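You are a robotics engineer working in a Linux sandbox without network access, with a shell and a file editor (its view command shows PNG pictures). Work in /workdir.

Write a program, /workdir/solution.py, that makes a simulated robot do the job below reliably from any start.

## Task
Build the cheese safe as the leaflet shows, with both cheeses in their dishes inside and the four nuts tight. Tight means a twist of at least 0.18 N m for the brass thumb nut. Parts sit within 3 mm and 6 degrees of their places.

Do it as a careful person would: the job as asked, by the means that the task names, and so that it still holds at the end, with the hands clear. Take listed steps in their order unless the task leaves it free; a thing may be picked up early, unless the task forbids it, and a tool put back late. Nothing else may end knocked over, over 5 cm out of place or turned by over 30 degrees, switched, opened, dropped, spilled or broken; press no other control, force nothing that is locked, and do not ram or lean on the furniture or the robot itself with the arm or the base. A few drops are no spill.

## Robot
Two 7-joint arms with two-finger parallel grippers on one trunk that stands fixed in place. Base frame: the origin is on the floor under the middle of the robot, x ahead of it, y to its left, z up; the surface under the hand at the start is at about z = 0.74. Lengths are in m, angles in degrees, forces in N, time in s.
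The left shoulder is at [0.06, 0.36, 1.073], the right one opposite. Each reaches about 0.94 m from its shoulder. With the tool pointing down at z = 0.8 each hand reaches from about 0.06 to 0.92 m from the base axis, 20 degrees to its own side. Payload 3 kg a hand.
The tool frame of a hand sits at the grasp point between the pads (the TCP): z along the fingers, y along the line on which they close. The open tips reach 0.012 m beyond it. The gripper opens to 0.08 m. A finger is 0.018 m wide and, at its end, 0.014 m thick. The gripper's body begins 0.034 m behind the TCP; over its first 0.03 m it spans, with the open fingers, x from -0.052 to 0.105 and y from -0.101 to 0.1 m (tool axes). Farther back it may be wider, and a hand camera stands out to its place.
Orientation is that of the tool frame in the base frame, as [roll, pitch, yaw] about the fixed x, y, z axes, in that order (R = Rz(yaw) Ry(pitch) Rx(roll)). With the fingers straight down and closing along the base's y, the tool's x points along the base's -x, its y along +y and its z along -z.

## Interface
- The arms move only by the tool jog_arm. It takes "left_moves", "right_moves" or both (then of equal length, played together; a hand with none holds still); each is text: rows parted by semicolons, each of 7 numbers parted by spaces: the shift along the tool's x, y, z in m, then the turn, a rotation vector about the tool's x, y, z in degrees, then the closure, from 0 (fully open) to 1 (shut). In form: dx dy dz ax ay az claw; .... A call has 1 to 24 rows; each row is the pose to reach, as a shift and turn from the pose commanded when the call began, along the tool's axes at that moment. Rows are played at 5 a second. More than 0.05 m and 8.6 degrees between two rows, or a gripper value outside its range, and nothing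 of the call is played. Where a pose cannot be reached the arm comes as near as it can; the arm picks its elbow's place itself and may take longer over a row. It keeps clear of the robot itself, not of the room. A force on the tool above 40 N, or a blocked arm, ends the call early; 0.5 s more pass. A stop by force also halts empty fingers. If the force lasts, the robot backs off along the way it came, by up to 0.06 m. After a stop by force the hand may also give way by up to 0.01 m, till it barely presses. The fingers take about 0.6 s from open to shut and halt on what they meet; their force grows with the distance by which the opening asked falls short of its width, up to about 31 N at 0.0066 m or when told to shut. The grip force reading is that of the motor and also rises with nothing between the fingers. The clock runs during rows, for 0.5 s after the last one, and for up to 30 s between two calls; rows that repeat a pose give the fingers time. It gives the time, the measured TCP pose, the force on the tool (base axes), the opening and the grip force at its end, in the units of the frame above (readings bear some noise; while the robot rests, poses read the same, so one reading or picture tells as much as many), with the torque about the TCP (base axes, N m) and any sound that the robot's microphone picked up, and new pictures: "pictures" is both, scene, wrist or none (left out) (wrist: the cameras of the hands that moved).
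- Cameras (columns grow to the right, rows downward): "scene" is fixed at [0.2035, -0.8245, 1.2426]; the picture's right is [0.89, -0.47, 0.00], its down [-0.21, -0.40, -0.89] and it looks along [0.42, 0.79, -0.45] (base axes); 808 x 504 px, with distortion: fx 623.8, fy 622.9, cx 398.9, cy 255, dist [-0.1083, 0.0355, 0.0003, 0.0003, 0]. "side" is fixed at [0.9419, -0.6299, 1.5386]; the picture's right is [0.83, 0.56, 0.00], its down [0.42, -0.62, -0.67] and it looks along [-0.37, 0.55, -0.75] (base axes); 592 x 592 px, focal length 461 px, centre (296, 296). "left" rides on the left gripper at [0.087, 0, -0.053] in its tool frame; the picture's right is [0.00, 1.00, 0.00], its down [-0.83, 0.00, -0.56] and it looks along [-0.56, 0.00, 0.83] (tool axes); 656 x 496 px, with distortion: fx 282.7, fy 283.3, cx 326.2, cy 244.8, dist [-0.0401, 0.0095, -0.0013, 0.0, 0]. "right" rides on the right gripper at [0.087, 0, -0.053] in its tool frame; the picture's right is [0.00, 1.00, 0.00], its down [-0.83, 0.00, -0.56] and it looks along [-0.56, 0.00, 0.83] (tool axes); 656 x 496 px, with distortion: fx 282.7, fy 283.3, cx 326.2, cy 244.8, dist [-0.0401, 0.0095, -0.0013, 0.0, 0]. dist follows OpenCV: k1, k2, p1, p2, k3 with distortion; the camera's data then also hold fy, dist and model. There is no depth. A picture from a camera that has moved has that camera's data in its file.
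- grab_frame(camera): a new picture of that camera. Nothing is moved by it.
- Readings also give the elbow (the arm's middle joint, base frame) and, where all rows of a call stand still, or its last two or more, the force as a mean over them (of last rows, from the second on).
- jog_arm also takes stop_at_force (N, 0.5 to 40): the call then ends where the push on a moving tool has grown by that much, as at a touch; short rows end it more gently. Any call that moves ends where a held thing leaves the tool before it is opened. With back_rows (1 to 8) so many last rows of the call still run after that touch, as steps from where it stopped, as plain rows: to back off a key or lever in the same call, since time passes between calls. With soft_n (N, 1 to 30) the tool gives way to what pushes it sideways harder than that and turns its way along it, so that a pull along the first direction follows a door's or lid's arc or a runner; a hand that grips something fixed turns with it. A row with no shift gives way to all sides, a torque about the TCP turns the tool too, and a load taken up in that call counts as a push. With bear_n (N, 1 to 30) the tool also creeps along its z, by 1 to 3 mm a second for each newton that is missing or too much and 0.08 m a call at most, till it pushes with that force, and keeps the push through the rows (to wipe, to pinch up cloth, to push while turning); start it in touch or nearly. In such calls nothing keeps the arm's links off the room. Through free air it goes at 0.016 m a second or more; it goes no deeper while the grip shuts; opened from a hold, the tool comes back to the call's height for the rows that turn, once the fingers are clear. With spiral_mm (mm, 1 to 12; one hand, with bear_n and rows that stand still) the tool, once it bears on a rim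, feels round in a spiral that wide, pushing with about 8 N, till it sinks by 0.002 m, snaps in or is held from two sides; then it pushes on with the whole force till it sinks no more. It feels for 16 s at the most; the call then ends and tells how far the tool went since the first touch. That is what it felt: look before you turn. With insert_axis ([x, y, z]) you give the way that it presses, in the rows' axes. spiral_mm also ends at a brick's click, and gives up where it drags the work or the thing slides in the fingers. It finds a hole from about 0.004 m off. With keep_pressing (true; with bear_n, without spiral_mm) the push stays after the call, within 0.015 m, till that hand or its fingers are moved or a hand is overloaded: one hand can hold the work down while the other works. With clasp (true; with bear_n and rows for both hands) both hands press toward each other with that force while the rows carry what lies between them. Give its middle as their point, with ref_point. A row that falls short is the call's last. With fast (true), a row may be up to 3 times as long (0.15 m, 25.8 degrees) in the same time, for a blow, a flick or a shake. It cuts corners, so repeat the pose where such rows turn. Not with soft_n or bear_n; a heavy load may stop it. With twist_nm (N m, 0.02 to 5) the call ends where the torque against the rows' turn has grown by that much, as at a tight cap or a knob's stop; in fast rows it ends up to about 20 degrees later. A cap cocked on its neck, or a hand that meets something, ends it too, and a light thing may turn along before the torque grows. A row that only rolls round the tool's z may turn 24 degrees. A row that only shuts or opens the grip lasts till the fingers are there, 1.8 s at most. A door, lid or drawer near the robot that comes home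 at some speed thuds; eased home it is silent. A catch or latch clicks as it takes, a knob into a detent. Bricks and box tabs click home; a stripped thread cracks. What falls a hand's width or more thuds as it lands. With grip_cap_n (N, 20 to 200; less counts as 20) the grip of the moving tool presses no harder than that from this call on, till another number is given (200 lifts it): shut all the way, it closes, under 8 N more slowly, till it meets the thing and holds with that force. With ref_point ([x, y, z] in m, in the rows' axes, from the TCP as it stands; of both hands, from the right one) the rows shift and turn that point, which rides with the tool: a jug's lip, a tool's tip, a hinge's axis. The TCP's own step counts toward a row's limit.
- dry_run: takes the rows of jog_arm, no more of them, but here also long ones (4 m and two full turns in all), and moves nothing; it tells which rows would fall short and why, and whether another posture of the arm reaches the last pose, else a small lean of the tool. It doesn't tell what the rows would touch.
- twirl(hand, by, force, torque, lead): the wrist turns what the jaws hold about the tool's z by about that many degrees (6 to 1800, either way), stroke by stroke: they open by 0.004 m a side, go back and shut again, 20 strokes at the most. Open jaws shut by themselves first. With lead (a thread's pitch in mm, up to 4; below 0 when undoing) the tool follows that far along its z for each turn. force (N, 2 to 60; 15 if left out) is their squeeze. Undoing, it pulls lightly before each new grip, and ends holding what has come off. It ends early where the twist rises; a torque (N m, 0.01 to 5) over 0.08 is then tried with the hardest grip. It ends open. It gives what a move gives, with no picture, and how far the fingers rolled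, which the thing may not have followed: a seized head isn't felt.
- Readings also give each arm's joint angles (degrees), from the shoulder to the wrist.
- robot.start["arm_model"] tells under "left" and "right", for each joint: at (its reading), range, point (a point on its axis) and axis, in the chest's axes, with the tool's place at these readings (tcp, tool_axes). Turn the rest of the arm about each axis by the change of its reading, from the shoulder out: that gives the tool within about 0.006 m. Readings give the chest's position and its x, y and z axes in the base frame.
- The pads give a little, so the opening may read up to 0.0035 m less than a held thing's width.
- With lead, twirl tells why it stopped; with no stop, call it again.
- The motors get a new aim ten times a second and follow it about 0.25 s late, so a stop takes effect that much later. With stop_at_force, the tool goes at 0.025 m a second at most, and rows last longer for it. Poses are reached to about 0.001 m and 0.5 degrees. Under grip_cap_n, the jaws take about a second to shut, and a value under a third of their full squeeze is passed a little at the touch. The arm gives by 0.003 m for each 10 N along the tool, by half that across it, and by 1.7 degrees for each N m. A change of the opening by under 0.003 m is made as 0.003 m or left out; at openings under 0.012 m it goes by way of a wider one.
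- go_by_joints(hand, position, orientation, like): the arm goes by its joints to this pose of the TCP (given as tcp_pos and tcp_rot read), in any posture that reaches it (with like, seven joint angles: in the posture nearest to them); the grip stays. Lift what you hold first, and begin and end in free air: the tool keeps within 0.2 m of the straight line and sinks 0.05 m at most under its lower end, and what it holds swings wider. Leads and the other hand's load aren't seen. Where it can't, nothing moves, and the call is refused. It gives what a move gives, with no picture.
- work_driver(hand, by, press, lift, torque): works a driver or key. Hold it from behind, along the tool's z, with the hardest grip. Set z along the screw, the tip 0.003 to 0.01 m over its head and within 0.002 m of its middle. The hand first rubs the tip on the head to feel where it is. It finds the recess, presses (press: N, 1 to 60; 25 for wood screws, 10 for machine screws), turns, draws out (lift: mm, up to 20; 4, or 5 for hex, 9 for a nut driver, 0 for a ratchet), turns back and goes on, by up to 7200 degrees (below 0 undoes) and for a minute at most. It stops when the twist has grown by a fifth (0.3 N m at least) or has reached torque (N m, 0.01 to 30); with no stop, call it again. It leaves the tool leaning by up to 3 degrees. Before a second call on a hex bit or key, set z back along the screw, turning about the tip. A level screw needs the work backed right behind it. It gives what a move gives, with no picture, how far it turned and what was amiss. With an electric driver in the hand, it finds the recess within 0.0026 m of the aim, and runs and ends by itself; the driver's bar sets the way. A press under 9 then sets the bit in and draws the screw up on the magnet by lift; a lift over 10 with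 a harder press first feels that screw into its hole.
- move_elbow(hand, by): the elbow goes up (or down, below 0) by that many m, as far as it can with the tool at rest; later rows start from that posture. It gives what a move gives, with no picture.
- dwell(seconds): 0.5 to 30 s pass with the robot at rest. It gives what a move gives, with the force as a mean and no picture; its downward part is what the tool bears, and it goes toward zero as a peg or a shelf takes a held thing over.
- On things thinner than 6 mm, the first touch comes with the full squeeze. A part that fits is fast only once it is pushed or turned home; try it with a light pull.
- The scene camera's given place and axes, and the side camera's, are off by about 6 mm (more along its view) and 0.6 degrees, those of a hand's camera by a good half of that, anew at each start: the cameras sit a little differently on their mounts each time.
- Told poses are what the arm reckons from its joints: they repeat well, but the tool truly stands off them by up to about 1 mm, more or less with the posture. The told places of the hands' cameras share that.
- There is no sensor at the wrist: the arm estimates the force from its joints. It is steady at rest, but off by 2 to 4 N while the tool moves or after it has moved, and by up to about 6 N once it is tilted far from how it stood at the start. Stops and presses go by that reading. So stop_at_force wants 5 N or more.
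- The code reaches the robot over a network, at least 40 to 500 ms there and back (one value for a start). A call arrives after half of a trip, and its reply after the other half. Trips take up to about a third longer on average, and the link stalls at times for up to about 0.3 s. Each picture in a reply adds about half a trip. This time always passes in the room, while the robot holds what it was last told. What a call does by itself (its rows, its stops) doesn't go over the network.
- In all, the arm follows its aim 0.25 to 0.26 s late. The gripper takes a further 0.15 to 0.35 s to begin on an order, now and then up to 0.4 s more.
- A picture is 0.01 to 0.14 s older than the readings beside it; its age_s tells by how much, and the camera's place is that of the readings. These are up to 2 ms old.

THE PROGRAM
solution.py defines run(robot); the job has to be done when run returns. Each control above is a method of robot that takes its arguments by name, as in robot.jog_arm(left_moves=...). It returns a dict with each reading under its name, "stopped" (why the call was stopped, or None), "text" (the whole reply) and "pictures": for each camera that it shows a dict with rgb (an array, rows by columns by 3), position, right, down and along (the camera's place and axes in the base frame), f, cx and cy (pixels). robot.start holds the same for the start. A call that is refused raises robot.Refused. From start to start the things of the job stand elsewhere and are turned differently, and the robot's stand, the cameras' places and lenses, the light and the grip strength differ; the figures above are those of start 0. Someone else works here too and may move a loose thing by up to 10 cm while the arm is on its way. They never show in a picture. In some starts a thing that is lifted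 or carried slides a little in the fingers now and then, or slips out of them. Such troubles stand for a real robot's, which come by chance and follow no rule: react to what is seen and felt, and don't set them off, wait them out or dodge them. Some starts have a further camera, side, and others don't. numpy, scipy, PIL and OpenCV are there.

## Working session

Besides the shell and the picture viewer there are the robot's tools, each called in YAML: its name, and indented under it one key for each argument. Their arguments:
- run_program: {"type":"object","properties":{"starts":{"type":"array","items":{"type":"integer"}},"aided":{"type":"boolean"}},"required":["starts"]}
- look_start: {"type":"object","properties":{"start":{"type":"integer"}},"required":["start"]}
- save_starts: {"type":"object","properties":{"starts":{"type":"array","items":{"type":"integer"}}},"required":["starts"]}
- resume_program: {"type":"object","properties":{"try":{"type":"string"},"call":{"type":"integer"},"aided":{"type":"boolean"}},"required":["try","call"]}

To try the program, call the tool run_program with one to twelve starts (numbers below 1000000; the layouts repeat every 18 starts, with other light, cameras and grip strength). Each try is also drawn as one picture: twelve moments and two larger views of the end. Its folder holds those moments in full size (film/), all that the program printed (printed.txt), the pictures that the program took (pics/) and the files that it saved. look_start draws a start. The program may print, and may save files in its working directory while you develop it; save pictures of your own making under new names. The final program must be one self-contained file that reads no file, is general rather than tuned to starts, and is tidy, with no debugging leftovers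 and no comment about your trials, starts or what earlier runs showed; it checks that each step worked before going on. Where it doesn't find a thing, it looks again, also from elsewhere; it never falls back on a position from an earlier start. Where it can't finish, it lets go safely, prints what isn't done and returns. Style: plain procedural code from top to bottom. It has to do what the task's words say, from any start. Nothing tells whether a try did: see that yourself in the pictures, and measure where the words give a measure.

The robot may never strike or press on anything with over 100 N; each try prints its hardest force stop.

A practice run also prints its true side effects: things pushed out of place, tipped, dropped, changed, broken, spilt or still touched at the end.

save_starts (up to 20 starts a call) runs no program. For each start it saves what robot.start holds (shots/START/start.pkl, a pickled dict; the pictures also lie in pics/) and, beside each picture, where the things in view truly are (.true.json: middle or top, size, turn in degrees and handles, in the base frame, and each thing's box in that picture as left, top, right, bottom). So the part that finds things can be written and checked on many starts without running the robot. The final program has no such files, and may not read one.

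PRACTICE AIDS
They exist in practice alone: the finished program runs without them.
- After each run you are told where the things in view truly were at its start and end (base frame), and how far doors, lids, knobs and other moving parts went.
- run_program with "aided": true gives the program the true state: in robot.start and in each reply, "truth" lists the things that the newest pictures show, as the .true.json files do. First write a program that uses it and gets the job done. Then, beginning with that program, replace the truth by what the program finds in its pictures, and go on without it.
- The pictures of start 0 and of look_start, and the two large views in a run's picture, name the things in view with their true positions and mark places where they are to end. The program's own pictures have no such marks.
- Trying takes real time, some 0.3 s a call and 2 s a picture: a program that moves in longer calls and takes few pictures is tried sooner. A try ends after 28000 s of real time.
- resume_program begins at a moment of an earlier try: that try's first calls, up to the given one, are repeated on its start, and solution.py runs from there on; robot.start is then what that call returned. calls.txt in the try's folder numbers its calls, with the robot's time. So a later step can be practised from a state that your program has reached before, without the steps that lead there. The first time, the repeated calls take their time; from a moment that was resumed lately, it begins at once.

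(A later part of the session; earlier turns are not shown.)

```bash
cd /workdir && cat src/a_head.py src/b_motion.py src/z_run.py
```

```text
"""Builds the cheese safe: cheeses, corner posts, back board, gauze panels, roof and thumb nuts."""
import functools
import itertools

import cv2
import numpy as np
from scipy import ndimage
from scipy.spatial.transform import Rotation

HANDS = ("left", "right")
SIDE = {"left": 1, "right": -1}
OTHER = {"left": "right", "right": "left"}
UP = np.array([0.0, 0.0, 1.0])

# Sizes of the kit (m). Heights of the safe count from the table.
TABLE, NEAREST_END = 0.74, 0.47
PLATE_HALF, PLATE_EDGE, PLATE_TOP, SILL_TOP = 0.1, 0.0203, 0.022, 0.028
DISH_RADIUS, DISH_FLOOR, DISH_RIM = 0.033, 0.024, 0.03
ROD_OFFSET, ROD_RADIUS, ROD_TOP = 0.082, 0.003, 0.147
CORNERS = ROD_OFFSET * np.array([(1, 1, 0), (-1, 1, 0), (-1, -1, 0), (1, -1, 0)])
POST_HALF, POST_LENGTH, POST_PITCH = 0.012, 0.1, 0.058
PANEL_HALF, PANEL_THICK, PANEL_HEIGHT, PANEL_PITCH = 0.074, 0.006, 0.093, 0.048
FRAME_BAR, GAUZE_HALF = 0.014, 0.001
HOLDER_FLOOR = 0.012
ROOF_HALF, ROOF_THICK, ROOF_HOLE, ROOF_TOP = 0.103, 0.01, 0.0043, 0.132
HANDLE_HALF, HANDLE_THICK, HANDLE_HEIGHT = 0.035, 0.016, 0.026
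CHEESE_RADIUS, CHEESE_HEIGHT = 0.0272, 0.038
CHEESE_PROFILE = np.array([(0, 0), (0.0238, -0.0002), (0.0271, -0.005), (0.0271, -0.0338), (0.0246, -0.0378),
                           (0, -CHEESE_HEIGHT)])
LEAFLET_HALF, LEAFLET_HEIGHT, LEAFLET_LEAN = 0.21, 0.3, 30
NUT_RADIUS, NUT_COLLAR, NUT_HOLE, NUT_HEIGHT, NUT_KNURL = 0.0132, 0.008, 0.0033, 0.016, 0.011
NUT_THREAD, NUT_PITCH = 0.007, 0.001

# The arm.
UPPER_ARM, FOREARM, FOREARM_SKEW, WRIST_OFFSET, WRIST_TO_TCP = 0.3266, 0.3928, 0.2116, 0.088, 0.207
# With the wrist nearer to the shoulder than this, the elbow swings aside.
FOLDED = 0.235
OPEN, FINGER_TIP, FINGER_HALF = 0.08, 0.012, 0.009
TRAVEL_HEIGHT, HOVER = TABLE + 0.28, 0.05
# The push (N) that counts as a touch.
TOUCH = 8.0

# How the colour changes from outside an outline to inside it (red, green, blue).
GREEN = (-0.7, 0.7, 0.0)
NOT_GREEN = (0.7, -0.7, 0.0)
WHITE = (0.0, 0.0, 1.0)
GREY = (-0.7, 0.0, 0.7)
LIGHT = (0.58, 0.58, 0.58)
DARK = (-0.58, -0.58, -0.58)
ANY = (0.0, 0.0, 0.0)
# Pictures are balanced so that the table top has this colour.
WOOD = np.array([1.0, 0.74, 0.46])

# What the program knows: the robot, its last reply, the hands' state and the things found.
now = {}


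# ---------------------------------------------------------------- poses (4 x 4 matrices) and boxes

def pose_of(position, yaw=0.0):
    pose = np.eye(4)
    pose[:3, :3] = Rotation.from_euler("z", yaw, degrees=True).as_matrix()
    pose[:3, 3] = position
    return pose


def nudge(step):
    """The pose made of a shift (m) and a rotation vector (radians)."""
    pose = np.eye(4)
    pose[:3, :3] = Rotation.from_rotvec(step[3:]).as_matrix()
    pose[:3, 3] = step[:3]
    return pose


def turned(x=0.0, y=0.0, z=0.0):
    """The pose made of a rotation vector in degrees."""
    return nudge(np.radians([0, 0, 0, x, y, z]))


def inverse(pose):
    return np.linalg.inv(pose)


def apply(pose, points):
    return np.asarray(points, float) @ pose[:3, :3].T + pose[:3, 3]


def apply_each(poses, points):
    return points @ poses[:, :3, :3].transpose(0, 2, 1) + poses[:, None, :3, 3]


def shifted(pose, shift):
    return pose_of(shift) @ pose


def yaw_of(pose):
    return np.degrees(np.arctan2(pose[1, 0], pose[0, 0]))


def heading(pose):
    """The yaw of the tool, as tool_pose counts it."""
    return np.degrees(np.arctan2(-pose[..., 0, 1], pose[..., 1, 1]))


def lean_of(pose):
    """The angle between the pose's z and straight up."""
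    return np.degrees(np.arccos(np.clip(pose[..., 2, 2], -1, 1)))


def tilt_of(pose):
    """The angle between the tool's fingers and straight down."""
    return 180 - lean_of(pose)


def distance(a, b):
    return np.linalg.norm(a[:3, 3] - b[:3, 3])


def gap(a, b):
    """The level distance between two poses."""
    return np.linalg.norm(a[:2, 3] - b[:2, 3])


def wrap(angle, period=360.0):
    return (angle + period / 2) % period - period / 2


def unit(vectors):
    return vectors / np.maximum(np.linalg.norm(vectors, axis=-1, keepdims=True), 1e-12)


def dot(a, b):
    return (a * b).sum(-1, keepdims=True)


def tool_pose(position, yaw, tilt=0.0, lean=0.0):
    """Fingers down. At yaw 0 the camera is on the robot's side and a tilt points the fingers ahead."""
    turn = Rotation.from_euler("ZYX", [yaw, -tilt, lean], degrees=True).as_matrix()
    pose = pose_of(position)
    pose[:3, :3] = turn @ np.diag([-1.0, 1.0, -1.0])
    return pose


def box(pose, low, high):
    low, high = np.array(low, float), np.array(high, float)
    return pose @ pose_of((low + high) / 2), (high - low) / 2


def box_distance(solid, points):
    outside = np.abs(apply(inverse(solid[0]), points)) - solid[1]
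    return np.linalg.norm(np.maximum(outside, 0), axis=-1) + np.minimum(outside.max(axis=-1), 0)


def floor_distance(solids, points):
    """The level distance from points to the nearest of some boxes. Those that lean count with all of their shadow."""
    least = np.full(points.shape[:-1], 9.0)
    for frame, half in solids:
        level = pose_of(frame[:3, 3], yaw_of(frame) if abs(frame[2, 0]) < 0.7 else heading(frame))
        least = np.minimum(least, box_distance((level, np.abs(level[:3, :3].T @ frame[:3, :3]) @ half + UP), points))
    return least


def first_hit(eye, points, solids, margin):
    """At what share of the way to each point a ray from the eye meets one of the boxes, these grown by the margin."""
    nearest = np.full(points.shape[:-1], 9.0)
    for frame, half in solids:
        back = inverse(frame)
        start = apply(back, eye)
        rays = apply(back, points) - start
        rays[np.abs(rays) < 1e-9] = 1e-9
        first, second = (-half - margin - start) / rays, (half + margin - start) / rays
        enter, leave = np.minimum(first, second).max(axis=-1), np.maximum(first, second).min(axis=-1)
        nearest = np.where((enter < leave) & (leave > 0), np.minimum(nearest, enter), nearest)
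    return nearest


def hidden(eye, points, solids, margin):
    return first_hit(eye, points, solids, margin) < 1


# ---------------------------------------------------------------- moving the arms

def tool(hand):
    pose = pose_of(now["reply"][hand + "_tcp_pos"])
    pose[:3, :3] = Rotation.from_euler("xyz", now["reply"][hand + "_tcp_rot"], degrees=True).as_matrix()
    return pose


def width(hand):
    return now["reply"][hand + "_gripper_width"]


def force(hand):
    return np.array(now["reply"][hand + "_ft_force"])


def nearest_hand(pose):
    return min(HANDS, key=lambda hand: gap(tool(hand), pose))


def bearing(hand, position):
    """The direction in which a point lies from the shoulder."""
    way = position - now["shoulder"][hand]
    return np.degrees(np.arctan2(way[..., 1], way[..., 0]))


def wrist_turn(hand, pose):
    """How far the last joint is from the middle of its range at this pose."""
    return wrap(heading(pose) - bearing(hand, pose[..., :3, 3]) + 45 * SIDE[hand])


def line_to(hand, start, goal, stride, turn):
    """Poses along a straight line. The wrist turns the way that its range allows."""
    swing = (wrist_turn(hand, goal) - wrist_turn(hand, start)
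             + wrap(bearing(hand, goal[:3, 3]) - bearing(hand, start[:3, 3])))
    rest = Rotation.from_matrix(start[:3, :3].T @ turned(z=-swing)[:3, :3] @ goal[:3, :3]).as_rotvec()
    shift = goal[:3, 3] - start[:3, 3]
    count = int(np.ceil(max(np.linalg.norm(shift) / stride, np.hypot(swing, np.degrees(np.linalg.norm(rest))) / turn,
                            1e-6)))
    poses = []
    for share in np.arange(1, count + 1) / count:
        pose = pose_of(start[:3, 3] + share * shift, share * swing)
        pose[:3, :3] = pose[:3, :3] @ start[:3, :3] @ Rotation.from_rotvec(share * rest).as_matrix()
        poses.append(pose)
    return poses


def rows_text(hand, start, poses):
    rows = []
    for pose in poses:
        step = inverse(start) @ pose
        turn = Rotation.from_matrix(step[:3, :3]).as_rotvec(degrees=True)
        rows.append(" ".join("%.5f" % value for value in (*step[:3, 3], *turn, 1 - now["opening"][hand] / OPEN)))
    return ";".join(rows)


def play(paths, **options):
    """Plays a list of poses for each hand given. Returns False if the robot stopped early or fell short."""
    count = max(len(path) for path in paths.values())
    paths = {hand: path + path[-1:] * (count - len(path)) for hand, path in paths.items()}
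    starts = {hand: tool(hand) for hand in paths}
    for first in range(0, count, 20):
        rows = {hand + "_moves": rows_text(hand, starts[hand], path[first:first + 20]) for hand, path in paths.items()}
        now["reply"] = now["robot"].jog_arm(**rows, **options)
        starts = {hand: path[min(first + 20, count) - 1] for hand, path in paths.items()}
        if now["reply"]["stopped"] or any(distance(tool(hand), pose) > 0.015 for hand, pose in starts.items()):
            return False
    return True


def move(hand, *goals, stride=0.045, settle=0, **options):
    """Goes through the goals in straight lines."""
    path = [tool(hand)]
    for goal in goals:
        path += line_to(hand, path[-1], goal, stride, 8.0)
    return play({hand: path[1:] + path[-1:] * settle}, **options)


def move_both(goals, settle=0):
    paths = {hand: line_to(hand, tool(hand), goal, 0.045, 8.0) for hand, goal in goals.items()}
    return play({hand: path + path[-1:] * settle for hand, path in paths.items()})


def set_fingers(hand, opening, **options):
    now["opening"][hand] = opening
    return play({hand: [tool(hand)] * 3}, **options)


def raised(pose, height):
    return shifted(pose, (0, 0, max(0.0, height - pose[2, 3])))


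def off_the_walls(pose):
    """The pose, drawn in from the table's ends, where a wall may stand."""
    y = pose[1, 3]
    return shifted(pose, (0, np.clip(y, 0.15 - now["ends"]["right"], now["ends"]["left"] - 0.15) - y, 0))


def rest_pose(hand):
    return off_the_walls(tool_pose((0.42, 0.44 * SIDE[hand], TABLE + 0.37), 0))


def forearm_at(hand, pose):
    """The wrist and the forearm's direction with the elbow up, and by how much the arm could stretch further."""
    shoulder, axis = now["shoulder"][hand], pose[..., :3, 2]
    flange = pose[..., :3, 3] - WRIST_TO_TCP * axis
    forearm = flange - shoulder
    for _ in range(2):
        wrist = flange - WRIST_OFFSET * unit(forearm - dot(forearm, axis) * axis)
        span = np.linalg.norm(wrist - shoulder, axis=-1, keepdims=True)
        along = (wrist - shoulder) / span
        cosine = (span ** 2 + FOREARM ** 2 - UPPER_ARM ** 2) / (2 * span * FOREARM)
        bend = FOREARM_SKEW + np.arccos(np.minimum(1, cosine))
        forearm = np.cos(bend) * along - np.sin(bend) * unit(UP - along[..., 2:] * along)
    return wrist, forearm, UPPER_ARM + FOREARM - span[..., 0]


def spare_reach(hand, pose):
    return forearm_at(hand, pose)[2]


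def within_reach(hand, pose, spare=0.01):
    """The pose, drawn toward the shoulder or pushed away from it if need be."""
    for _ in range(4):
        room = spare_reach(hand, pose)
        lack = np.clip(room, spare, UPPER_ARM + FOREARM - FOLDED) - room
        pose = shifted(pose, lack * unit((now["shoulder"][hand] - pose[:3, 3]) * (1, 1, 0)))
    return pose


def hand_balls(opening):
    """Fingers, hand and camera as balls in the tool's frame, the six of the fingers first: x, y, z and radius."""
    balls = [(0, sign * (opening / 2 + out), z, radius) for sign in (1, -1)
             for out, z, radius in ((0.007, 0.002, 0.009), (0.011, -0.012, 0.011), (0.015, -0.026, 0.013))]
    balls += [(x, y, z, 0.024) for y in np.linspace(-0.08, 0.08, 9)
              for x, z in ((0, -0.058), (0.01, -0.09), (-0.01, -0.09))]
    balls += [(-0.034, 0, -0.056, 0.022), (0.091, 0, -0.067, 0.024), (0.055, 0, -0.09, 0.02), (0, 0, -0.135, 0.05),
              (0, 0, -0.185, 0.07), (0, 0, -0.24, 0.065)]
    return np.array(balls)


def arm_balls(hand, poses, openings):
    """The middles of the balls of hand, wrist and forearm at each pose, and their radii."""
    shut = hand_balls(0.0)
    balls = shut + np.reshape(openings, (-1, 1, 1)) * (hand_balls(1.0) - shut)
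    wrist, forearm, _ = forearm_at(hand, poses)
    axes = np.stack([forearm, SIDE[hand] * unit(np.cross(poses[:, :3, 2], forearm))], 1)
    arm = np.array([(0, 0, 0.06), (0, 0.078, 0.064), (-0.075, 0.08, 0.05), (-0.14, 0.06, 0.055), (-0.21, 0.02, 0.065),
                    (-0.29, 0, 0.065)])
    middles = np.hstack([apply_each(poses, balls[..., :3]), wrist[:, None] + arm[:, :2] @ axes])
    return middles, np.r_[shut[:, 3], arm[:, 2]]


def clearances(hand, poses, openings, solids):
    """How far each of the arm's balls is from the table and the boxes, at each pose."""
    middles, radii = arm_balls(hand, np.array(poses), openings)
    return np.min([middles[..., 2] - TABLE] + [box_distance(solid, middles) for solid in solids], 0) - radii


def unwind(hand):
    """Rolls back a wrist that has come to the end of its range, where it keeps the arm from moving."""
    wound = now["reply"][hand + "_joint angles"][6] + 45
    if abs(wound) > 160:
        play({hand: [tool(hand) @ turned(z=SIDE[hand] * np.sign(wound) * angle) for angle in range(8, 90, 8)]})


def straighten(hand):
    """Brings an elbow that has wandered aside back up, with the hand high over the table."""
    if abs(now["reply"][hand + "_joint angles"][2]) < 40:
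        return
    move(hand, within_reach(hand, raised(tool(hand), TRAVEL_HEIGHT + 0.05)))
    if tool(hand)[2, 3] < TRAVEL_HEIGHT:
        now["reply"] = now["robot"].move_elbow(hand=hand, by=0.2)
        return
    position, side = tool(hand)[:3, 3], SIDE[hand]
    posture = [-side * bearing(hand, position), 0, 0, 120, 0, 55, side * wrist_turn(hand, tool(hand)) - 45]
    try:
        now["reply"] = now["robot"].go_by_joints(hand=hand, position=position.tolist(), like=np.array(posture).tolist(),
                                                 orientation=now["reply"][hand + "_tcp_rot"])
    except now["robot"].Refused:
        now["reply"] = now["robot"].move_elbow(hand=hand, by=0.2)


def go_over(hand, goal, load=None):
    """Goes to the goal over everything on the table. The load is points, in the tool's frame, of what it carries."""
    if load is None:
        straighten(hand)
    for height in TRAVEL_HEIGHT + 0.03 * np.arange(5):
        ends = [within_reach(hand, raised(pose, height)) for pose in (tool(hand), goal)]
        path = line_to(hand, *ends, 0.03, 8.0)
        carried = apply_each(np.array(path), np.zeros((1, 3)) if load is None else load)
        if (clearances(hand, path, OPEN, now["fixtures"]).min() > 0.02
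                and all(box_distance(solid, carried).min() > 0.03 for solid in now["fixtures"])):
            break
    return move(hand, *ends, goal, settle=1)


def rest(hand):
    if gap(tool(hand), rest_pose(hand)) > 0.02:
        go_over(hand, rest_pose(hand))


def travel(hand, goal, load=None):
    """Sends the other arm to its resting place, then goes to the goal. Close to things, it feels its way down."""
    rest(OTHER[hand])
    descent = [within_reach(hand, shifted(goal, height * UP), 0.003) for height in np.arange(0.14, 0, -0.01)] + [goal]
    close = clearances(hand, descent, now["opening"][hand], obstacles()).min(1) < 0.012
    if not close.any():
        return go_over(hand, goal, load)
    return (go_over(hand, descent[max(0, close.argmax() - 1)], load)
            and move(hand, goal, settle=1, stop_at_force=2 * TOUCH))


# ---------------------------------------------------------------- the job

STEPS = {"cheese": "cheeses", "post": "corner posts", "board": "back board", "panel": "gauze panels", "roof": "roof",
         "nut": "thumb nuts"}


def begin(robot):
    start = robot.start
    now.update(robot=robot, reply=start, parts=[], fixtures=[], tried=[], tight=0)
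    now["opening"] = {hand: OPEN for hand in HANDS}
    now["ends"] = {hand: NEAREST_END for hand in HANDS}
    now["balance"] = {hand: np.ones(3, np.float32) for hand in HANDS}
    now["shoulder"] = {hand: np.add(start["arm_model"][hand]["point"][0], start["chest position"]) for hand in HANDS}
    now["mount"] = {hand: inverse(tool(hand)) @ camera_pose(start["pictures"][hand]) for hand in HANDS}


def build():
    """Follows the leaflet's steps as far as they succeed. A part that fails gets a second turn after the others."""
    for kind in STEPS:
        for part in parts(kind) * 2:
            if not part["done"] and fit_part(part) and kind == "nut":
                tighten(part, TWIST)
        if parts(kind, False):
            break
    now["tight"] = sum(any(tighten(nut, PROOF_TWIST) for _ in range(3)) for nut in parts("nut", True))


def withdraw(hand):
    """Lowers what the hand may still hold till it rests on something, lets go of it and takes the hand clear."""
    if now["opening"][hand] == 0 and width(hand) > 0.003:
        lower(hand, shifted(tool(hand), (TABLE + FINGER_TIP - tool(hand)[2, 3]) * UP))
        let_go(hand, min(OPEN, width(hand) + 0.02))
    rest(hand)


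def run(robot):
    begin(robot)
    try:
        if survey(robot.start):
            arrange()
            build()
    except robot.Refused as reason:
        print("The robot refused a call:", reason)
    for hand in HANDS:
        withdraw(hand)
    undone = [name for kind, name in STEPS.items() if parts(kind, False) or not parts(kind)]
    if now["tight"] < len(CORNERS):
        undone.append("tightening %d of the nuts" % (len(CORNERS) - now["tight"]))
    print("Not done: " + ", ".join(undone) if undone else "The cheese safe is built.")
```

```bash
cd /workdir && cat src/c_vision.py src/d_shapes.py; cat dev/off.py dev/cases.py; ls dev/cases | wc -l
```

```text
# ---------------------------------------------------------------- pictures

def camera_pose(picture):
    pose = pose_of(picture["position"])
    pose[:3, :3] = Rotation.from_matrix(np.stack([picture[axis] for axis in ("right", "down", "along")], 1)).as_matrix()
    return pose


def view_of(name, picture):
    rgb = cv2.GaussianBlur(picture["rgb"].astype(np.float32), (0, 0), 0.7) * now["balance"][name]
    view = {"name": name, "rgb": rgb, "focal": np.array([picture["f"], picture.get("fy", picture["f"])]),
            "centre": np.array([picture["cx"], picture["cy"]]), "dist": picture.get("dist", np.zeros(5)),
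            "told": camera_pose(picture), "solids": []}
    if name in HANDS:
        frame, half = tool(name), width(name) / 2
        view["tool"] = frame
        view["solids"] = [box(frame, (-0.022, -0.105, -0.11), (0.022, 0.105, -0.033))]
        for flip in (frame, frame @ turned(z=180)):
            view["solids"] += [box(flip, (-0.009, half, -0.01), (0.009, half + 0.016, 0.012)),
                               box(flip, (-0.01, half + 0.004, -0.018), (0.01, half + 0.021, -0.004)),
                               box(flip, (-0.011, half + 0.004, -0.036), (0.011, half + 0.028, -0.016))]
    return view


def look(name):
    return view_of(name, now["robot"].grab_frame(camera=name)["pictures"][name])


def eye_of(view):
    return view["tool"] @ now["mount"][view["name"]] if "tool" in view else view["told"]


def project(view, eye, points):
    """Pixels of the points, and whether they lie in the picture."""
    local = apply(inverse(eye), points)
    flat = local[..., :2] / np.maximum(local[..., 2:], 1e-3)
    x, y = flat[..., 0], flat[..., 1]
    k1, k2, p1, p2, _ = view["dist"]
    r2 = x * x + y * y
    radial = 1 + k1 * r2 + k2 * r2 * r2
    bent = np.stack([x * radial + 2 * p1 * x * y + p2 * (r2 + 2 * x * x),
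                     y * radial + p1 * (r2 + 2 * y * y) + 2 * p2 * x * y], -1)
    pixels = np.clip(bent * view["focal"] + view["centre"], -5000, 5000)
    inside = (pixels > 3).all(-1) & (pixels < np.array(view["rgb"].shape[1::-1]) - 4).all(-1)
    return pixels, inside & (local[..., 2] > 0.02) & (r2 < 3)


def sample(view, pixels, method=cv2.INTER_LINEAR):
    """Colours at a two-dimensional array of pixels."""
    return cv2.remap(view["rgb"], pixels.astype(np.float32), None, method, borderMode=cv2.BORDER_REPLICATE)


def colours_at(view, points):
    """Colours at a two-dimensional array of points, and which of these points lie in the picture."""
    pixels, inside = project(view, eye_of(view), points)
    return sample(view, pixels), inside


def greenness(colours):
    """1 on the kit's green paint, 0 on wood, brass and white."""
    red, green = colours[..., 0], colours[..., 1]
    return np.clip((green - red) / (green + red + 10) / 0.08, 0, 1)


def paleness(colours):
    """1 on white, grey and green, 0 on wood, brass and cheese."""
    return np.clip((colours[..., 2] / (colours[..., 0] + 3) - 0.56) / 0.14, 0, 1)


def woodness(colours):
    return (np.abs(colours / (colours[..., :1] + 1) - WOOD)[..., 1:] < (0.08, 0.11)).all(-1)


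# ---------------------------------------------------------------- fitting outlines to pictures
# An outline is an array with a row for each point: place, direction along it, direction out of it, colour change.

def edge(start, end, out, change, count):
    start, end = np.array(start, float), np.array(end, float)
    points = start + (np.arange(count)[:, None] + 0.5) / count * (end - start)
    return np.hstack([points, np.tile(np.r_[unit(end - start), out, change], (count, 1))])


def ring(centre, radius, change, count):
    angles = np.arange(count) * 2 * np.pi / count
    out = np.stack([np.cos(angles), np.sin(angles), 0 * angles], 1)
    return np.hstack([centre + radius * out, np.cross(UP, out), out, np.tile(change, (count, 1))])


def facing(outline, eye):
    return ((eye - outline[:, :3]) * outline[:, 6:9]).sum(1) > 0


def flanks(eye, centre, radius, low, high, change, count):
    """The two sides of an upright cylinder as the eye sees them."""
    toward = (eye - (*centre, 0)) * (1, 1, 0)
    away = np.linalg.norm(toward)
    if away < 1.5 * radius + 0.2 * abs(eye[2] - high):
        return np.zeros((0, 12))
    toward, cosine = toward / away, radius / away
    outs = [cosine * toward + sign * np.sqrt(1 - cosine ** 2) * np.cross(UP, toward) for sign in (1, -1)]
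    return np.vstack([edge((*centre, low) + radius * out, (*centre, high) + radius * out, out, change, count)
                      for out in outs])


def drum(eye, radius, low, high, count):
    """The edges of an upright cylinder that the eye sees."""
    rims = ((ring(high * UP, radius, ANY, count), eye[2] > high), (ring(low * UP, radius, ANY, count), eye[2] < low))
    sides = flanks(eye, (0, 0), radius, low, high, ANY, 6)
    return np.vstack([rim[facing(rim, eye) | whole] for rim, whole in rims] + [sides])


def block(eye, low, high, change, spacing, inner=ANY):
    """The edges of a box that the eye sees: its contour with the given change, the others with the inner one."""
    corners, parts = np.array([low, high], float), []
    for axis, ends in itertools.product(range(3), itertools.product((0, 1), repeat=2)):
        across = [(axis + 1) % 3, (axis + 2) % 3]
        start, end, out = corners[0].copy(), corners[1].copy(), np.zeros(3)
        start[across] = end[across] = corners[ends, across]
        out[across] = np.array(ends) * 2 - 1
        seen = ((eye - start) * out)[across] > 0
        if seen.any():
            count = max(3, int((end[axis] - start[axis]) / spacing))
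            trim = 0.001 * np.eye(3)[axis]
            parts.append(edge(start + trim, end - trim, out, inner if seen.all() else change, count))
    return np.vstack(parts)


def placed(pose, outline):
    turn = pose[:3, :3].T
    return np.hstack([apply(pose, outline[:, :3]), outline[:, 3:6] @ turn, outline[:, 6:9] @ turn, outline[:, 9:]])


def moved(shape, pose):
    """The shape, put at the pose."""
    return lambda eye: placed(pose, shape(apply(inverse(pose), eye)))


def seen_outline(view, eye, shape, pose, solids):
    """The points of the outline that the view shows, their pixels and their outward normals there."""
    outline = shape(apply(inverse(pose), eye[:3, 3]))
    world = placed(pose, outline)
    pixels, inside = project(view, eye, world[:, :3])
    inside &= ~hidden(eye[:3, 3], world[:, :3], view["solids"] + list(solids), 0.001)
    outline, world, pixels = outline[inside], world[inside], pixels[inside]
    normals = unit(project(view, eye, world[:, :3] + 1e-4 * world[:, 3:6])[0] - pixels)[:, ::-1] * (1, -1)
    outward = ((project(view, eye, world[:, :3] + 1e-4 * world[:, 6:9])[0] - pixels) * normals).sum(1)
    return outline, pixels, normals * np.where(outward < 0, -1, 1)[:, None]


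def edge_strength(steps, changes):
    return np.where(changes.any(-1), (steps * changes).sum(-1), np.linalg.norm(steps, axis=-1))


def scan(views, shape, poses, shifts, solids=(), spread=1.3):
    """Of all the poses with all the shifts, the one at which most of the outline lies near edges (spread: pixels)."""
    scores = np.zeros((len(poses), len(shifts)))
    for view, (index, pose) in itertools.product(views, enumerate(poses)):
        eye = eye_of(view)
        outline, _, normals = seen_outline(view, eye, shape, pose, solids)
        if len(outline):
            pixels = project(view, eye, apply(pose, outline[:, :3]) + shifts[:, None])[0]
            inner, outer = (sample(view, pixels + out * normals) for out in (-spread, spread))
            strength = edge_strength(inner - outer, outline[:, 9:]) / (3 + 0.06 * outer.mean(-1))
            scores[index] += np.tanh(np.maximum(strength, 0) ** 2).sum(1) / np.sqrt(len(outline))
    index, shift = np.unravel_index(np.argmax(scores), scores.shape)
    return shifted(poses[index], shifts[shift])


def match_edges(view, eye, shape, pose, reach, solids):
    """Looks across each point of the outline for its edge. Returns points, pixels found, normals and found flags."""
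    outline, pixels, normals = seen_outline(view, eye, shape, pose, solids)
    if not len(outline):
        return outline[:, :3], pixels, normals, np.zeros(0, bool)
    offsets = np.arange(-reach - 1, reach + 1.01, 0.5)
    spots = pixels[:, None] + offsets[None, :, None] * normals[:, None]
    sideways = normals[:, None, ::-1] * (1, -1)
    profiles = sum(sample(view, spots + step * sideways, cv2.INTER_CUBIC) for step in (-1, 0, 1)) / 3
    strength = edge_strength(profiles[:, :-2] - profiles[:, 2:], outline[:, None, 9:])
    before, middle, after = strength[:, :-2], strength[:, 1:-1], strength[:, 2:]
    offsets = offsets[2:-2]
    peaks = (middle >= before) & (middle >= after) & (middle > 1.0 + 0.015 * profiles[:, 2:-2].mean(2))
    best = np.argmax(peaks * np.sqrt(np.abs(middle)) * np.exp(-0.5 * (offsets / reach) ** 2), 1)
    before, middle, after, found = (values[np.arange(len(best)), best] for values in (before, middle, after, peaks))
    offset = offsets[best] + found * 0.25 * (before - after) / np.minimum(before - 2 * middle + after, -1e-6)
    return outline[:, :3], pixels + offset[:, None] * normals, normals, found


def fit(views, shape, pose, doubt, reaches=(8, 4, 2, 1.5), solids=(), calibrate=False):
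    """Moves the pose till the shape's outline lies on the edges in the views.

    doubt tells how far the pose may be off: x, y, z in m, then roll, pitch, yaw in degrees. With calibrate, the
    camera's place on its hand is corrected as well, by the shape and by the fingers. Returns the pose and the share of
    the outline that was found.
    """
    doubt = np.r_[doubt[:3], np.radians(doubt[3:]), np.array([0.005] * 3 + [0.01] * 3) * calibrate]
    free = np.flatnonzero(doubt)
    state = np.zeros(12)

    def sights(guess):
        """For each outline in each view: the view, the camera's pose, the shape and the shape's pose."""
        eyes = [eye_of(view) @ nudge(guess[6:]) for view in views]
        return ([(view, eye, shape, pose @ nudge(guess[:6])) for view, eye in zip(views, eyes)]
                + [(dict(view, solids=[]), eye, fingers_outline, view["tool"])
                   for view, eye in zip(views, eyes) if calibrate and reach < 6])

    def misses(guess):
        return np.concatenate([((project(view, eye, apply(place, points))[0] - pixels) * normals).sum(1)
                               for (view, eye, _, place), (points, pixels, normals, _) in zip(sights(guess), matches)])

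    for reach in reaches:
        matches = [match_edges(*sight, reach, solids) for sight in sights(state)]
        found = np.concatenate([match[3] for match in matches])
        if found.sum() < 8:
            return pose, 0.0
        errors = misses(state)
        slopes = np.stack([(misses(state + 1e-5 * np.eye(12)[index]) - errors) / 1e-5 for index in free], 1)
        step = np.zeros(len(free))
        for scale in np.geomspace(reach, max(0.35, reach / 6), 8):
            weights = found / (1 + ((errors + slopes @ step) / scale) ** 2) ** 2
            step = -np.linalg.solve(slopes.T @ (slopes * weights[:, None]) + np.diag(doubt[free] ** -2.0),
                                    slopes.T @ (weights * errors) + state[free] / doubt[free] ** 2)
        state[free] += step
    share = np.sum(found & (np.abs(misses(state)) < 0.8)) / (len(found) + 8)
    if calibrate:
        now["mount"][views[0]["name"]] = now["mount"][views[0]["name"]] @ nudge(state[6:])
    return pose @ nudge(state[:6]), share


# ---------------------------------------------------------------- the parts' outlines and bodies
# The base counts from the middle of its underside, with x along the dishes. Every other part counts from the middle
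# of its top (the roof from that of its plate, with x along the handle). A post's grooves face its x and y.

def fingers_outline(eye):
    """The dark ends of the open fingers, in the tool's frame."""
    parts = []
    for sign in (1, -1):
        inner, outer = sign * (OPEN / 2 + 0.003), sign * (OPEN / 2 + 0.009)
        parts += [edge((0.009, inner, 0.0096), (0.009, outer, 0.0096), UP, DARK, 12),
                  edge((0.009, outer, 0.008), (0.009, outer, -0.005), (0, sign, 0), DARK, 12)]
    return np.vstack(parts)


def base_outline(eye):
    parts = []
    for sign in (1, -1):
        rim = ring((sign * DISH_RADIUS, 0, DISH_RIM), DISH_RADIUS, WHITE, 48)
        parts.append(rim[np.abs(rim[:, 0]) > 0.004])
    for quarter in range(4):
        turn = turned(z=90 * quarter)
        local = apply(inverse(turn), eye)
        side = [edge((PLATE_HALF, -0.097, PLATE_EDGE), (PLATE_HALF, 0.097, PLATE_EDGE), (1, 0, 0),
                     DARK if local[0] < PLATE_HALF else LIGHT, 24),
                flanks(local, (ROD_OFFSET, ROD_OFFSET), ROD_RADIUS, ROD_TOP - 0.014, ROD_TOP - 0.002, GREY, 6)]
        parts.append(placed(turn, np.vstack(side)))
    return np.vstack(parts)


def tips_outline(eye):
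    """The rods' ends over the roof."""
    parts = []
    for corner in CORNERS:
        top = ring(corner + ROD_TOP * UP, ROD_RADIUS - 0.0007, NOT_GREEN, 10)
        parts += [top[~facing(top, eye)],
                  flanks(eye, corner[:2], ROD_RADIUS, ROD_TOP - 0.009, ROD_TOP - 0.001, NOT_GREEN, 8)]
    return np.vstack(parts)


def post_outline(eye):
    outline = block(eye, (-POST_HALF, -POST_HALF, -POST_LENGTH), (POST_HALF, POST_HALF, 0), GREEN, 0.0015)
    upright = np.abs(outline[:, 5]) > 0.5
    beside_groove = np.abs(outline[:, :2]).min(1) > 0.0055
    return outline[np.where(upright, np.arange(len(outline)) % 4 == 0, beside_groove)]


def panel_outline(eye, change=GREEN):
    low, high = (-PANEL_HALF, -PANEL_THICK / 2, 0.0005 - PANEL_HEIGHT), (PANEL_HALF, PANEL_THICK / 2, -0.0005)
    outline = block(eye, low, high, change, 0.004)
    return np.vstack([outline] + [outline[np.abs(outline[:, 4]) > 0.5]] * 2)


def board_outline(eye):
    return panel_outline(eye, ANY)


def roof_outline(eye):
    parts = [block(eye, (-ROOF_HALF, -ROOF_HALF, -ROOF_THICK), (ROOF_HALF, ROOF_HALF, 0), GREEN, 0.006, LIGHT)]
    outline = np.vstack(parts + [ring(corner, ROOF_HOLE, DARK, 10) for corner in CORNERS])
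    half = np.array([HANDLE_HALF - 0.0015, HANDLE_THICK / 2 - 0.0003, 0])
    handle = block(eye, -half, half + (HANDLE_HEIGHT - 0.0013) * UP, NOT_GREEN, 0.003)
    return np.vstack([outline[~hidden(eye, outline[:, :3], body("roof", np.eye(4))[1:], 0.001)],
                      handle[handle[:, 9:].any(1)]])


def cheese_outline(eye):
    """The edge of the face that shows, and the contour of the rest."""
    if eye[2] < -CHEESE_HEIGHT / 2 - 1e-6:
        return moved(cheese_outline, flip_of("cheese"))(eye)
    parts = [flanks(eye, (0, 0), CHEESE_RADIUS, CHEESE_PROFILE[3, 1], CHEESE_PROFILE[2, 1], ANY, 6)]
    for index, (radius, height) in enumerate(CHEESE_PROFILE[1:-1]):
        circle = ring((0, 0, height), radius, ANY, 60)
        above, below = (((eye - circle[:, :3]) * (run * UP - rise * circle[:, 6:9])).sum(1) > 0
                        for run, rise in np.diff(CHEESE_PROFILE[index:index + 3], axis=0))
        parts.append(circle[(above != below) | (above & (index == 0))])
    return np.vstack(parts)


def nut_outline(eye):
    parts, slope = [drum(eye, NUT_RADIUS, -NUT_KNURL, 0, 40)], unit(eye)[2]
    if slope < 0.3:
        parts.append(drum(eye, NUT_COLLAR, -NUT_HEIGHT, -NUT_KNURL, 20))
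    if abs(slope) > 0.3:
        parts.append(ring((0, 0, -0.0007 if slope > 0 else 0.0007 - NUT_HEIGHT), NUT_HOLE, DARK, 16))
    return np.vstack(parts)


OUTLINES = {"base": base_outline, "post": post_outline, "panel": panel_outline, "board": board_outline,
            "roof": roof_outline, "cheese": cheese_outline, "nut": nut_outline}
HEIGHTS = {"post": POST_LENGTH, "panel": PANEL_HEIGHT, "board": PANEL_HEIGHT, "roof": ROOF_THICK,
           "cheese": CHEESE_HEIGHT, "nut": NUT_HEIGHT}
HALVES = {"post": (POST_HALF, POST_HALF), "panel": (PANEL_HALF, PANEL_THICK / 2),
          "board": (PANEL_HALF, PANEL_THICK / 2), "roof": (ROOF_HALF, ROOF_HALF),
          "cheese": (CHEESE_RADIUS, CHEESE_RADIUS), "nut": (NUT_RADIUS, NUT_RADIUS)}


def middle_of(kind):
    return pose_of((0, 0, -HEIGHTS[kind] / 2))


def flip_of(kind):
    """Turns a part end over end about its middle."""
    return pose_of((0, 0, -HEIGHTS[kind])) @ turned(x=180)


def size_of(kind):
    """How far a part reaches from its middle."""
    return np.linalg.norm((*HALVES[kind], HEIGHTS[kind] / 2))


def body(kind, pose):
    """The boxes that a part fills."""
    if kind == "base":
        rods = [box(pose @ pose_of(corner), (-ROD_RADIUS, -ROD_RADIUS, 0), (ROD_RADIUS, ROD_RADIUS, ROD_TOP))
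                for corner in CORNERS]
        return [box(pose, (-PLATE_HALF, -PLATE_HALF, 0), (PLATE_HALF, PLATE_HALF, PLATE_TOP))] + rods
    if kind == "safe":
        return [box(pose, (-ROOF_HALF, -ROOF_HALF, 0), (ROOF_HALF, ROOF_HALF, ROD_TOP + 0.004))]
    if kind == "leaflet":
        sheet = pose @ turned(x=-LEAFLET_LEAN)
        return [box(sheet, (-LEAFLET_HALF, 0, 0), (LEAFLET_HALF, 0.02, LEAFLET_HEIGHT)),
                box(pose, (-LEAFLET_HALF, 0, 0), (LEAFLET_HALF, 0.21, 0.005)),
                box(pose, (-LEAFLET_HALF, 0.1, 0), (LEAFLET_HALF, 0.21, 0.15))]
    if kind == "stand":
        return [box(pose, (-0.117, -0.027, -HOLDER_FLOOR - POST_LENGTH), (0.117, 0.027, -POST_LENGTH))]
    if kind == "rack":
        return [box(pose, (-0.092, -0.097, -HOLDER_FLOOR - PANEL_HEIGHT), (0.092, 0.097, 0.018 - PANEL_HEIGHT))]
    x, y = HALVES[kind]
    boxes = [box(pose, (-x, -y, -HEIGHTS[kind]), (x, y, 0))]
    if kind == "roof":
        boxes.append(box(pose, (-HANDLE_HALF, -HANDLE_THICK / 2, 0), (HANDLE_HALF, HANDLE_THICK / 2, HANDLE_HEIGHT)))
    return boxes


import sys,glob,pickle,numpy as np,cv2,time
np.set_printoptions(precision=4,suppress=True,linewidth=170)
for f in sorted(glob.glob('/workdir/src/*.py')): exec(compile(open(f).read(),f,'exec'),globals())
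def load(f):
    d=pickle.load(open(f,'rb'))
    for v in d['views']+d['cal']['left']+d['cal']['right']: v['rgb']=v['rgb'].astype(np.float32)
    now['mount']=dict(d['mount']); now['shoulder']=d['shoulder']; return d
def tr(truth,name): return [t for t in truth if name in t['name']]
def draw(view,shape,pose,solids=(),scale=2,im=None,reach=1.5):
    if im is None: im=cv2.resize((255*(np.clip(view['rgb'][:,:,::-1],0,255)/255.)**0.75).astype(np.uint8),None,fx=scale,fy=scale,interpolation=cv2.INTER_CUBIC)
    eye=eye_of(view); pts,pix,nn,ok=match_edges(view,eye,shape,pose,reach,solids); uv=project(view,eye,apply(pose,pts))[0]
    for a,b,o in zip(uv,pix,ok):
        cv2.circle(im,tuple(np.round((a+.5)*scale-.5).astype(int)),1,(0,255,0) if o and np.linalg.norm(a-b)<.8 else (0,0,255),-1)
    return im
def calib(d):
    t=tr(d['truth'],'base')[0]; b=pose_of((*t['centre'][:2],TABLE),t['yaw'])
    for h in HANDS:
        m0=now['mount'][h].copy()
        p,q=fit(d['cal'][h],base_outline,b,(.01,.01,0,0,0,3),(12,8,5,3,2,1.5),calibrate=True)
        d['cal_'+h]=(p,q,(now['mount'][h]-m0)[:3,3]*1e3)
    return p
def lv(f):
    """loads a logged view and the state that went with it"""
    v=pickle.load(open(f,'rb')); v['rgb']=v['rgb'].astype(np.float32); now.update(v['now']); L=v['locals']
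    if 'part' in L:
        same=[p for p in now['parts'] if np.allclose(p['pose'],L['part']['pose'])]
        if same: L['part']=same[0]
    return v
def sheet(ims,nc,f='/workdir/dev/v.png'):
    H=max(i.shape[0] for i in ims); W=max(i.shape[1] for i in ims)
    ims=[cv2.copyMakeBorder(i,0,H-i.shape[0],0,W-i.shape[1],0) for i in ims]
    while len(ims)%nc: ims.append(np.zeros_like(ims[0]))
    cv2.imwrite(f,np.vstack([np.hstack(ims[i:i+nc]) for i in range(0,len(ims),nc)]))
def crop(im,v,p,r,scale=2):
    c=((project(v,eye_of(v),np.array(p)[None])[0][0]+.5)*scale).astype(int); r=np.broadcast_to(r,2)*scale
    im=cv2.copyMakeBorder(im,r[1],r[1],r[0],r[0],0); c=np.clip(c,0,[im.shape[1]-2*r[0],im.shape[0]-2*r[1]]); return im[c[1]:c[1]+2*r[1],c[0]:c[0]+2*r[0]]
# cases.py mk | loc PATTERN : library of dropped parts
exec(open('/workdir/dev/off.py').read())
import os
def pic(v): return (255*(np.clip(v['rgb'][:,:,::-1],0,255)/255.)**0.85).astype(np.uint8)
def case(f):
    d=pickle.load(open(f,'rb')); now.update(d['now']); now['margin']=now['margin'].astype(np.float32); now['tried']=[]
    for v in d['views']: v['rgb']=v['rgb'].astype(np.float32)
    d['part']=now['parts'][d['index']]; d['name']=os.path.basename(f)[:-4]; return d
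def save(name,st,index,views,truth,src):
    for p in st['parts']: p.setdefault('lost',False)
    pickle.dump(dict(now=st,index=index,views=views,truth=truth,src=src),open('/workdir/dev/cases/%s_%s.pkl'%(st['parts'][index]['kind'],name),'wb'))
def found(d): return pickle.load(open('/workdir/dev/cases/%s.loc'%d['name'],'rb'))
if sys.argv[1:2]==['mk21']:
    for f in sorted(glob.glob('runs/021_*/drop*.pkl')):
        d=pickle.load(open(f,'rb')); D=os.path.dirname(f); n=os.path.basename(f)[4:7]; cp=pickle.load(open(D+'/cp%s.pkl'%n,'rb'))
        homes=[v for v in (pickle.load(open(g,'rb')) for g in sorted(glob.glob(D+'/v0[34]*.pkl'))) if v['now']['parts']][0]['now']['parts']
        p=d['part']; p['lost']=True; cp['parts'].append(p)
        for k in set(h['kind'] for h in homes):
            hs=[h['pose'] for h in homes if h['kind']==k]; ps=[q for q in cp['parts'] if q['kind']==k]
            for q in sorted(ps,key=lambda q:min(np.linalg.norm(q['pose']-h) for h in hs)):
                i=int(np.argmin([np.linalg.norm((q['pose']-h)[:2,3]) for h in hs])); q['home']=hs.pop(i)
        save(D.split('start')[1]+'_'+n,cp,len(cp['parts'])-1,d['views'],None,(D,int(n)))
if sys.argv[1:2]==['mk']:
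    import re
    for D in sorted(glob.glob('runs/%s_*'%sys.argv[2])):
        L=open(D+'/log.txt').read()
        for a,b in re.findall(r'\[(\d+)\] CHECKPOINT find_again.*?\[(\d+)\] EVENT   ->',L,re.S):
            cp=pickle.load(open(D+'/cp%03d.pkl'%int(a),'rb')); vs=[pickle.load(open(g,'rb')) for g in sorted(glob.glob(D+'/v*.pkl')) if int(a)<int(g[-7:-4])<=int(b)]
            p=vs[0]['locals'].get('part'); i=[k for k,q in enumerate(cp['parts']) if p is not None and np.allclose(q['pose'],p['pose'])]
            if i: save(D.split('start')[1]+'_%03d'%int(a),cp,i[0],[{k:x for k,x in v.items() if k not in('now','locals')} for v in vs[:3]],vs[2]['truth'],(D,int(a)))
if sys.argv[1:2]==['loc']:
    _bf=best_fit
    def best_fit(*a):
        r=_bf(*a); LOG.append(r[1]); return r
    for f in sorted(sum([glob.glob('dev/cases/%s*.pkl'%k) for k in sys.argv[2:]],[])):
        d=case(f); p=d['part']; LOG=[]; t=time.time()
        if gap(p['pose'],now['base'])<0.15: find_safe(d['views'][-1])
        q,m=locate(p,d['views']); q=q if m>0.58 else None; pickle.dump(q,open(f[:-4]+'.loc','wb'))
        print(d['name'],'%.0fs'%(time.time()-t),np.round(LOG,2),None if q is None else 'lean %.0f z %.0f'%(lean_of(q),((q@middle_of(p['kind']))[2,3]-TABLE)*1e3),flush=True)
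348
```

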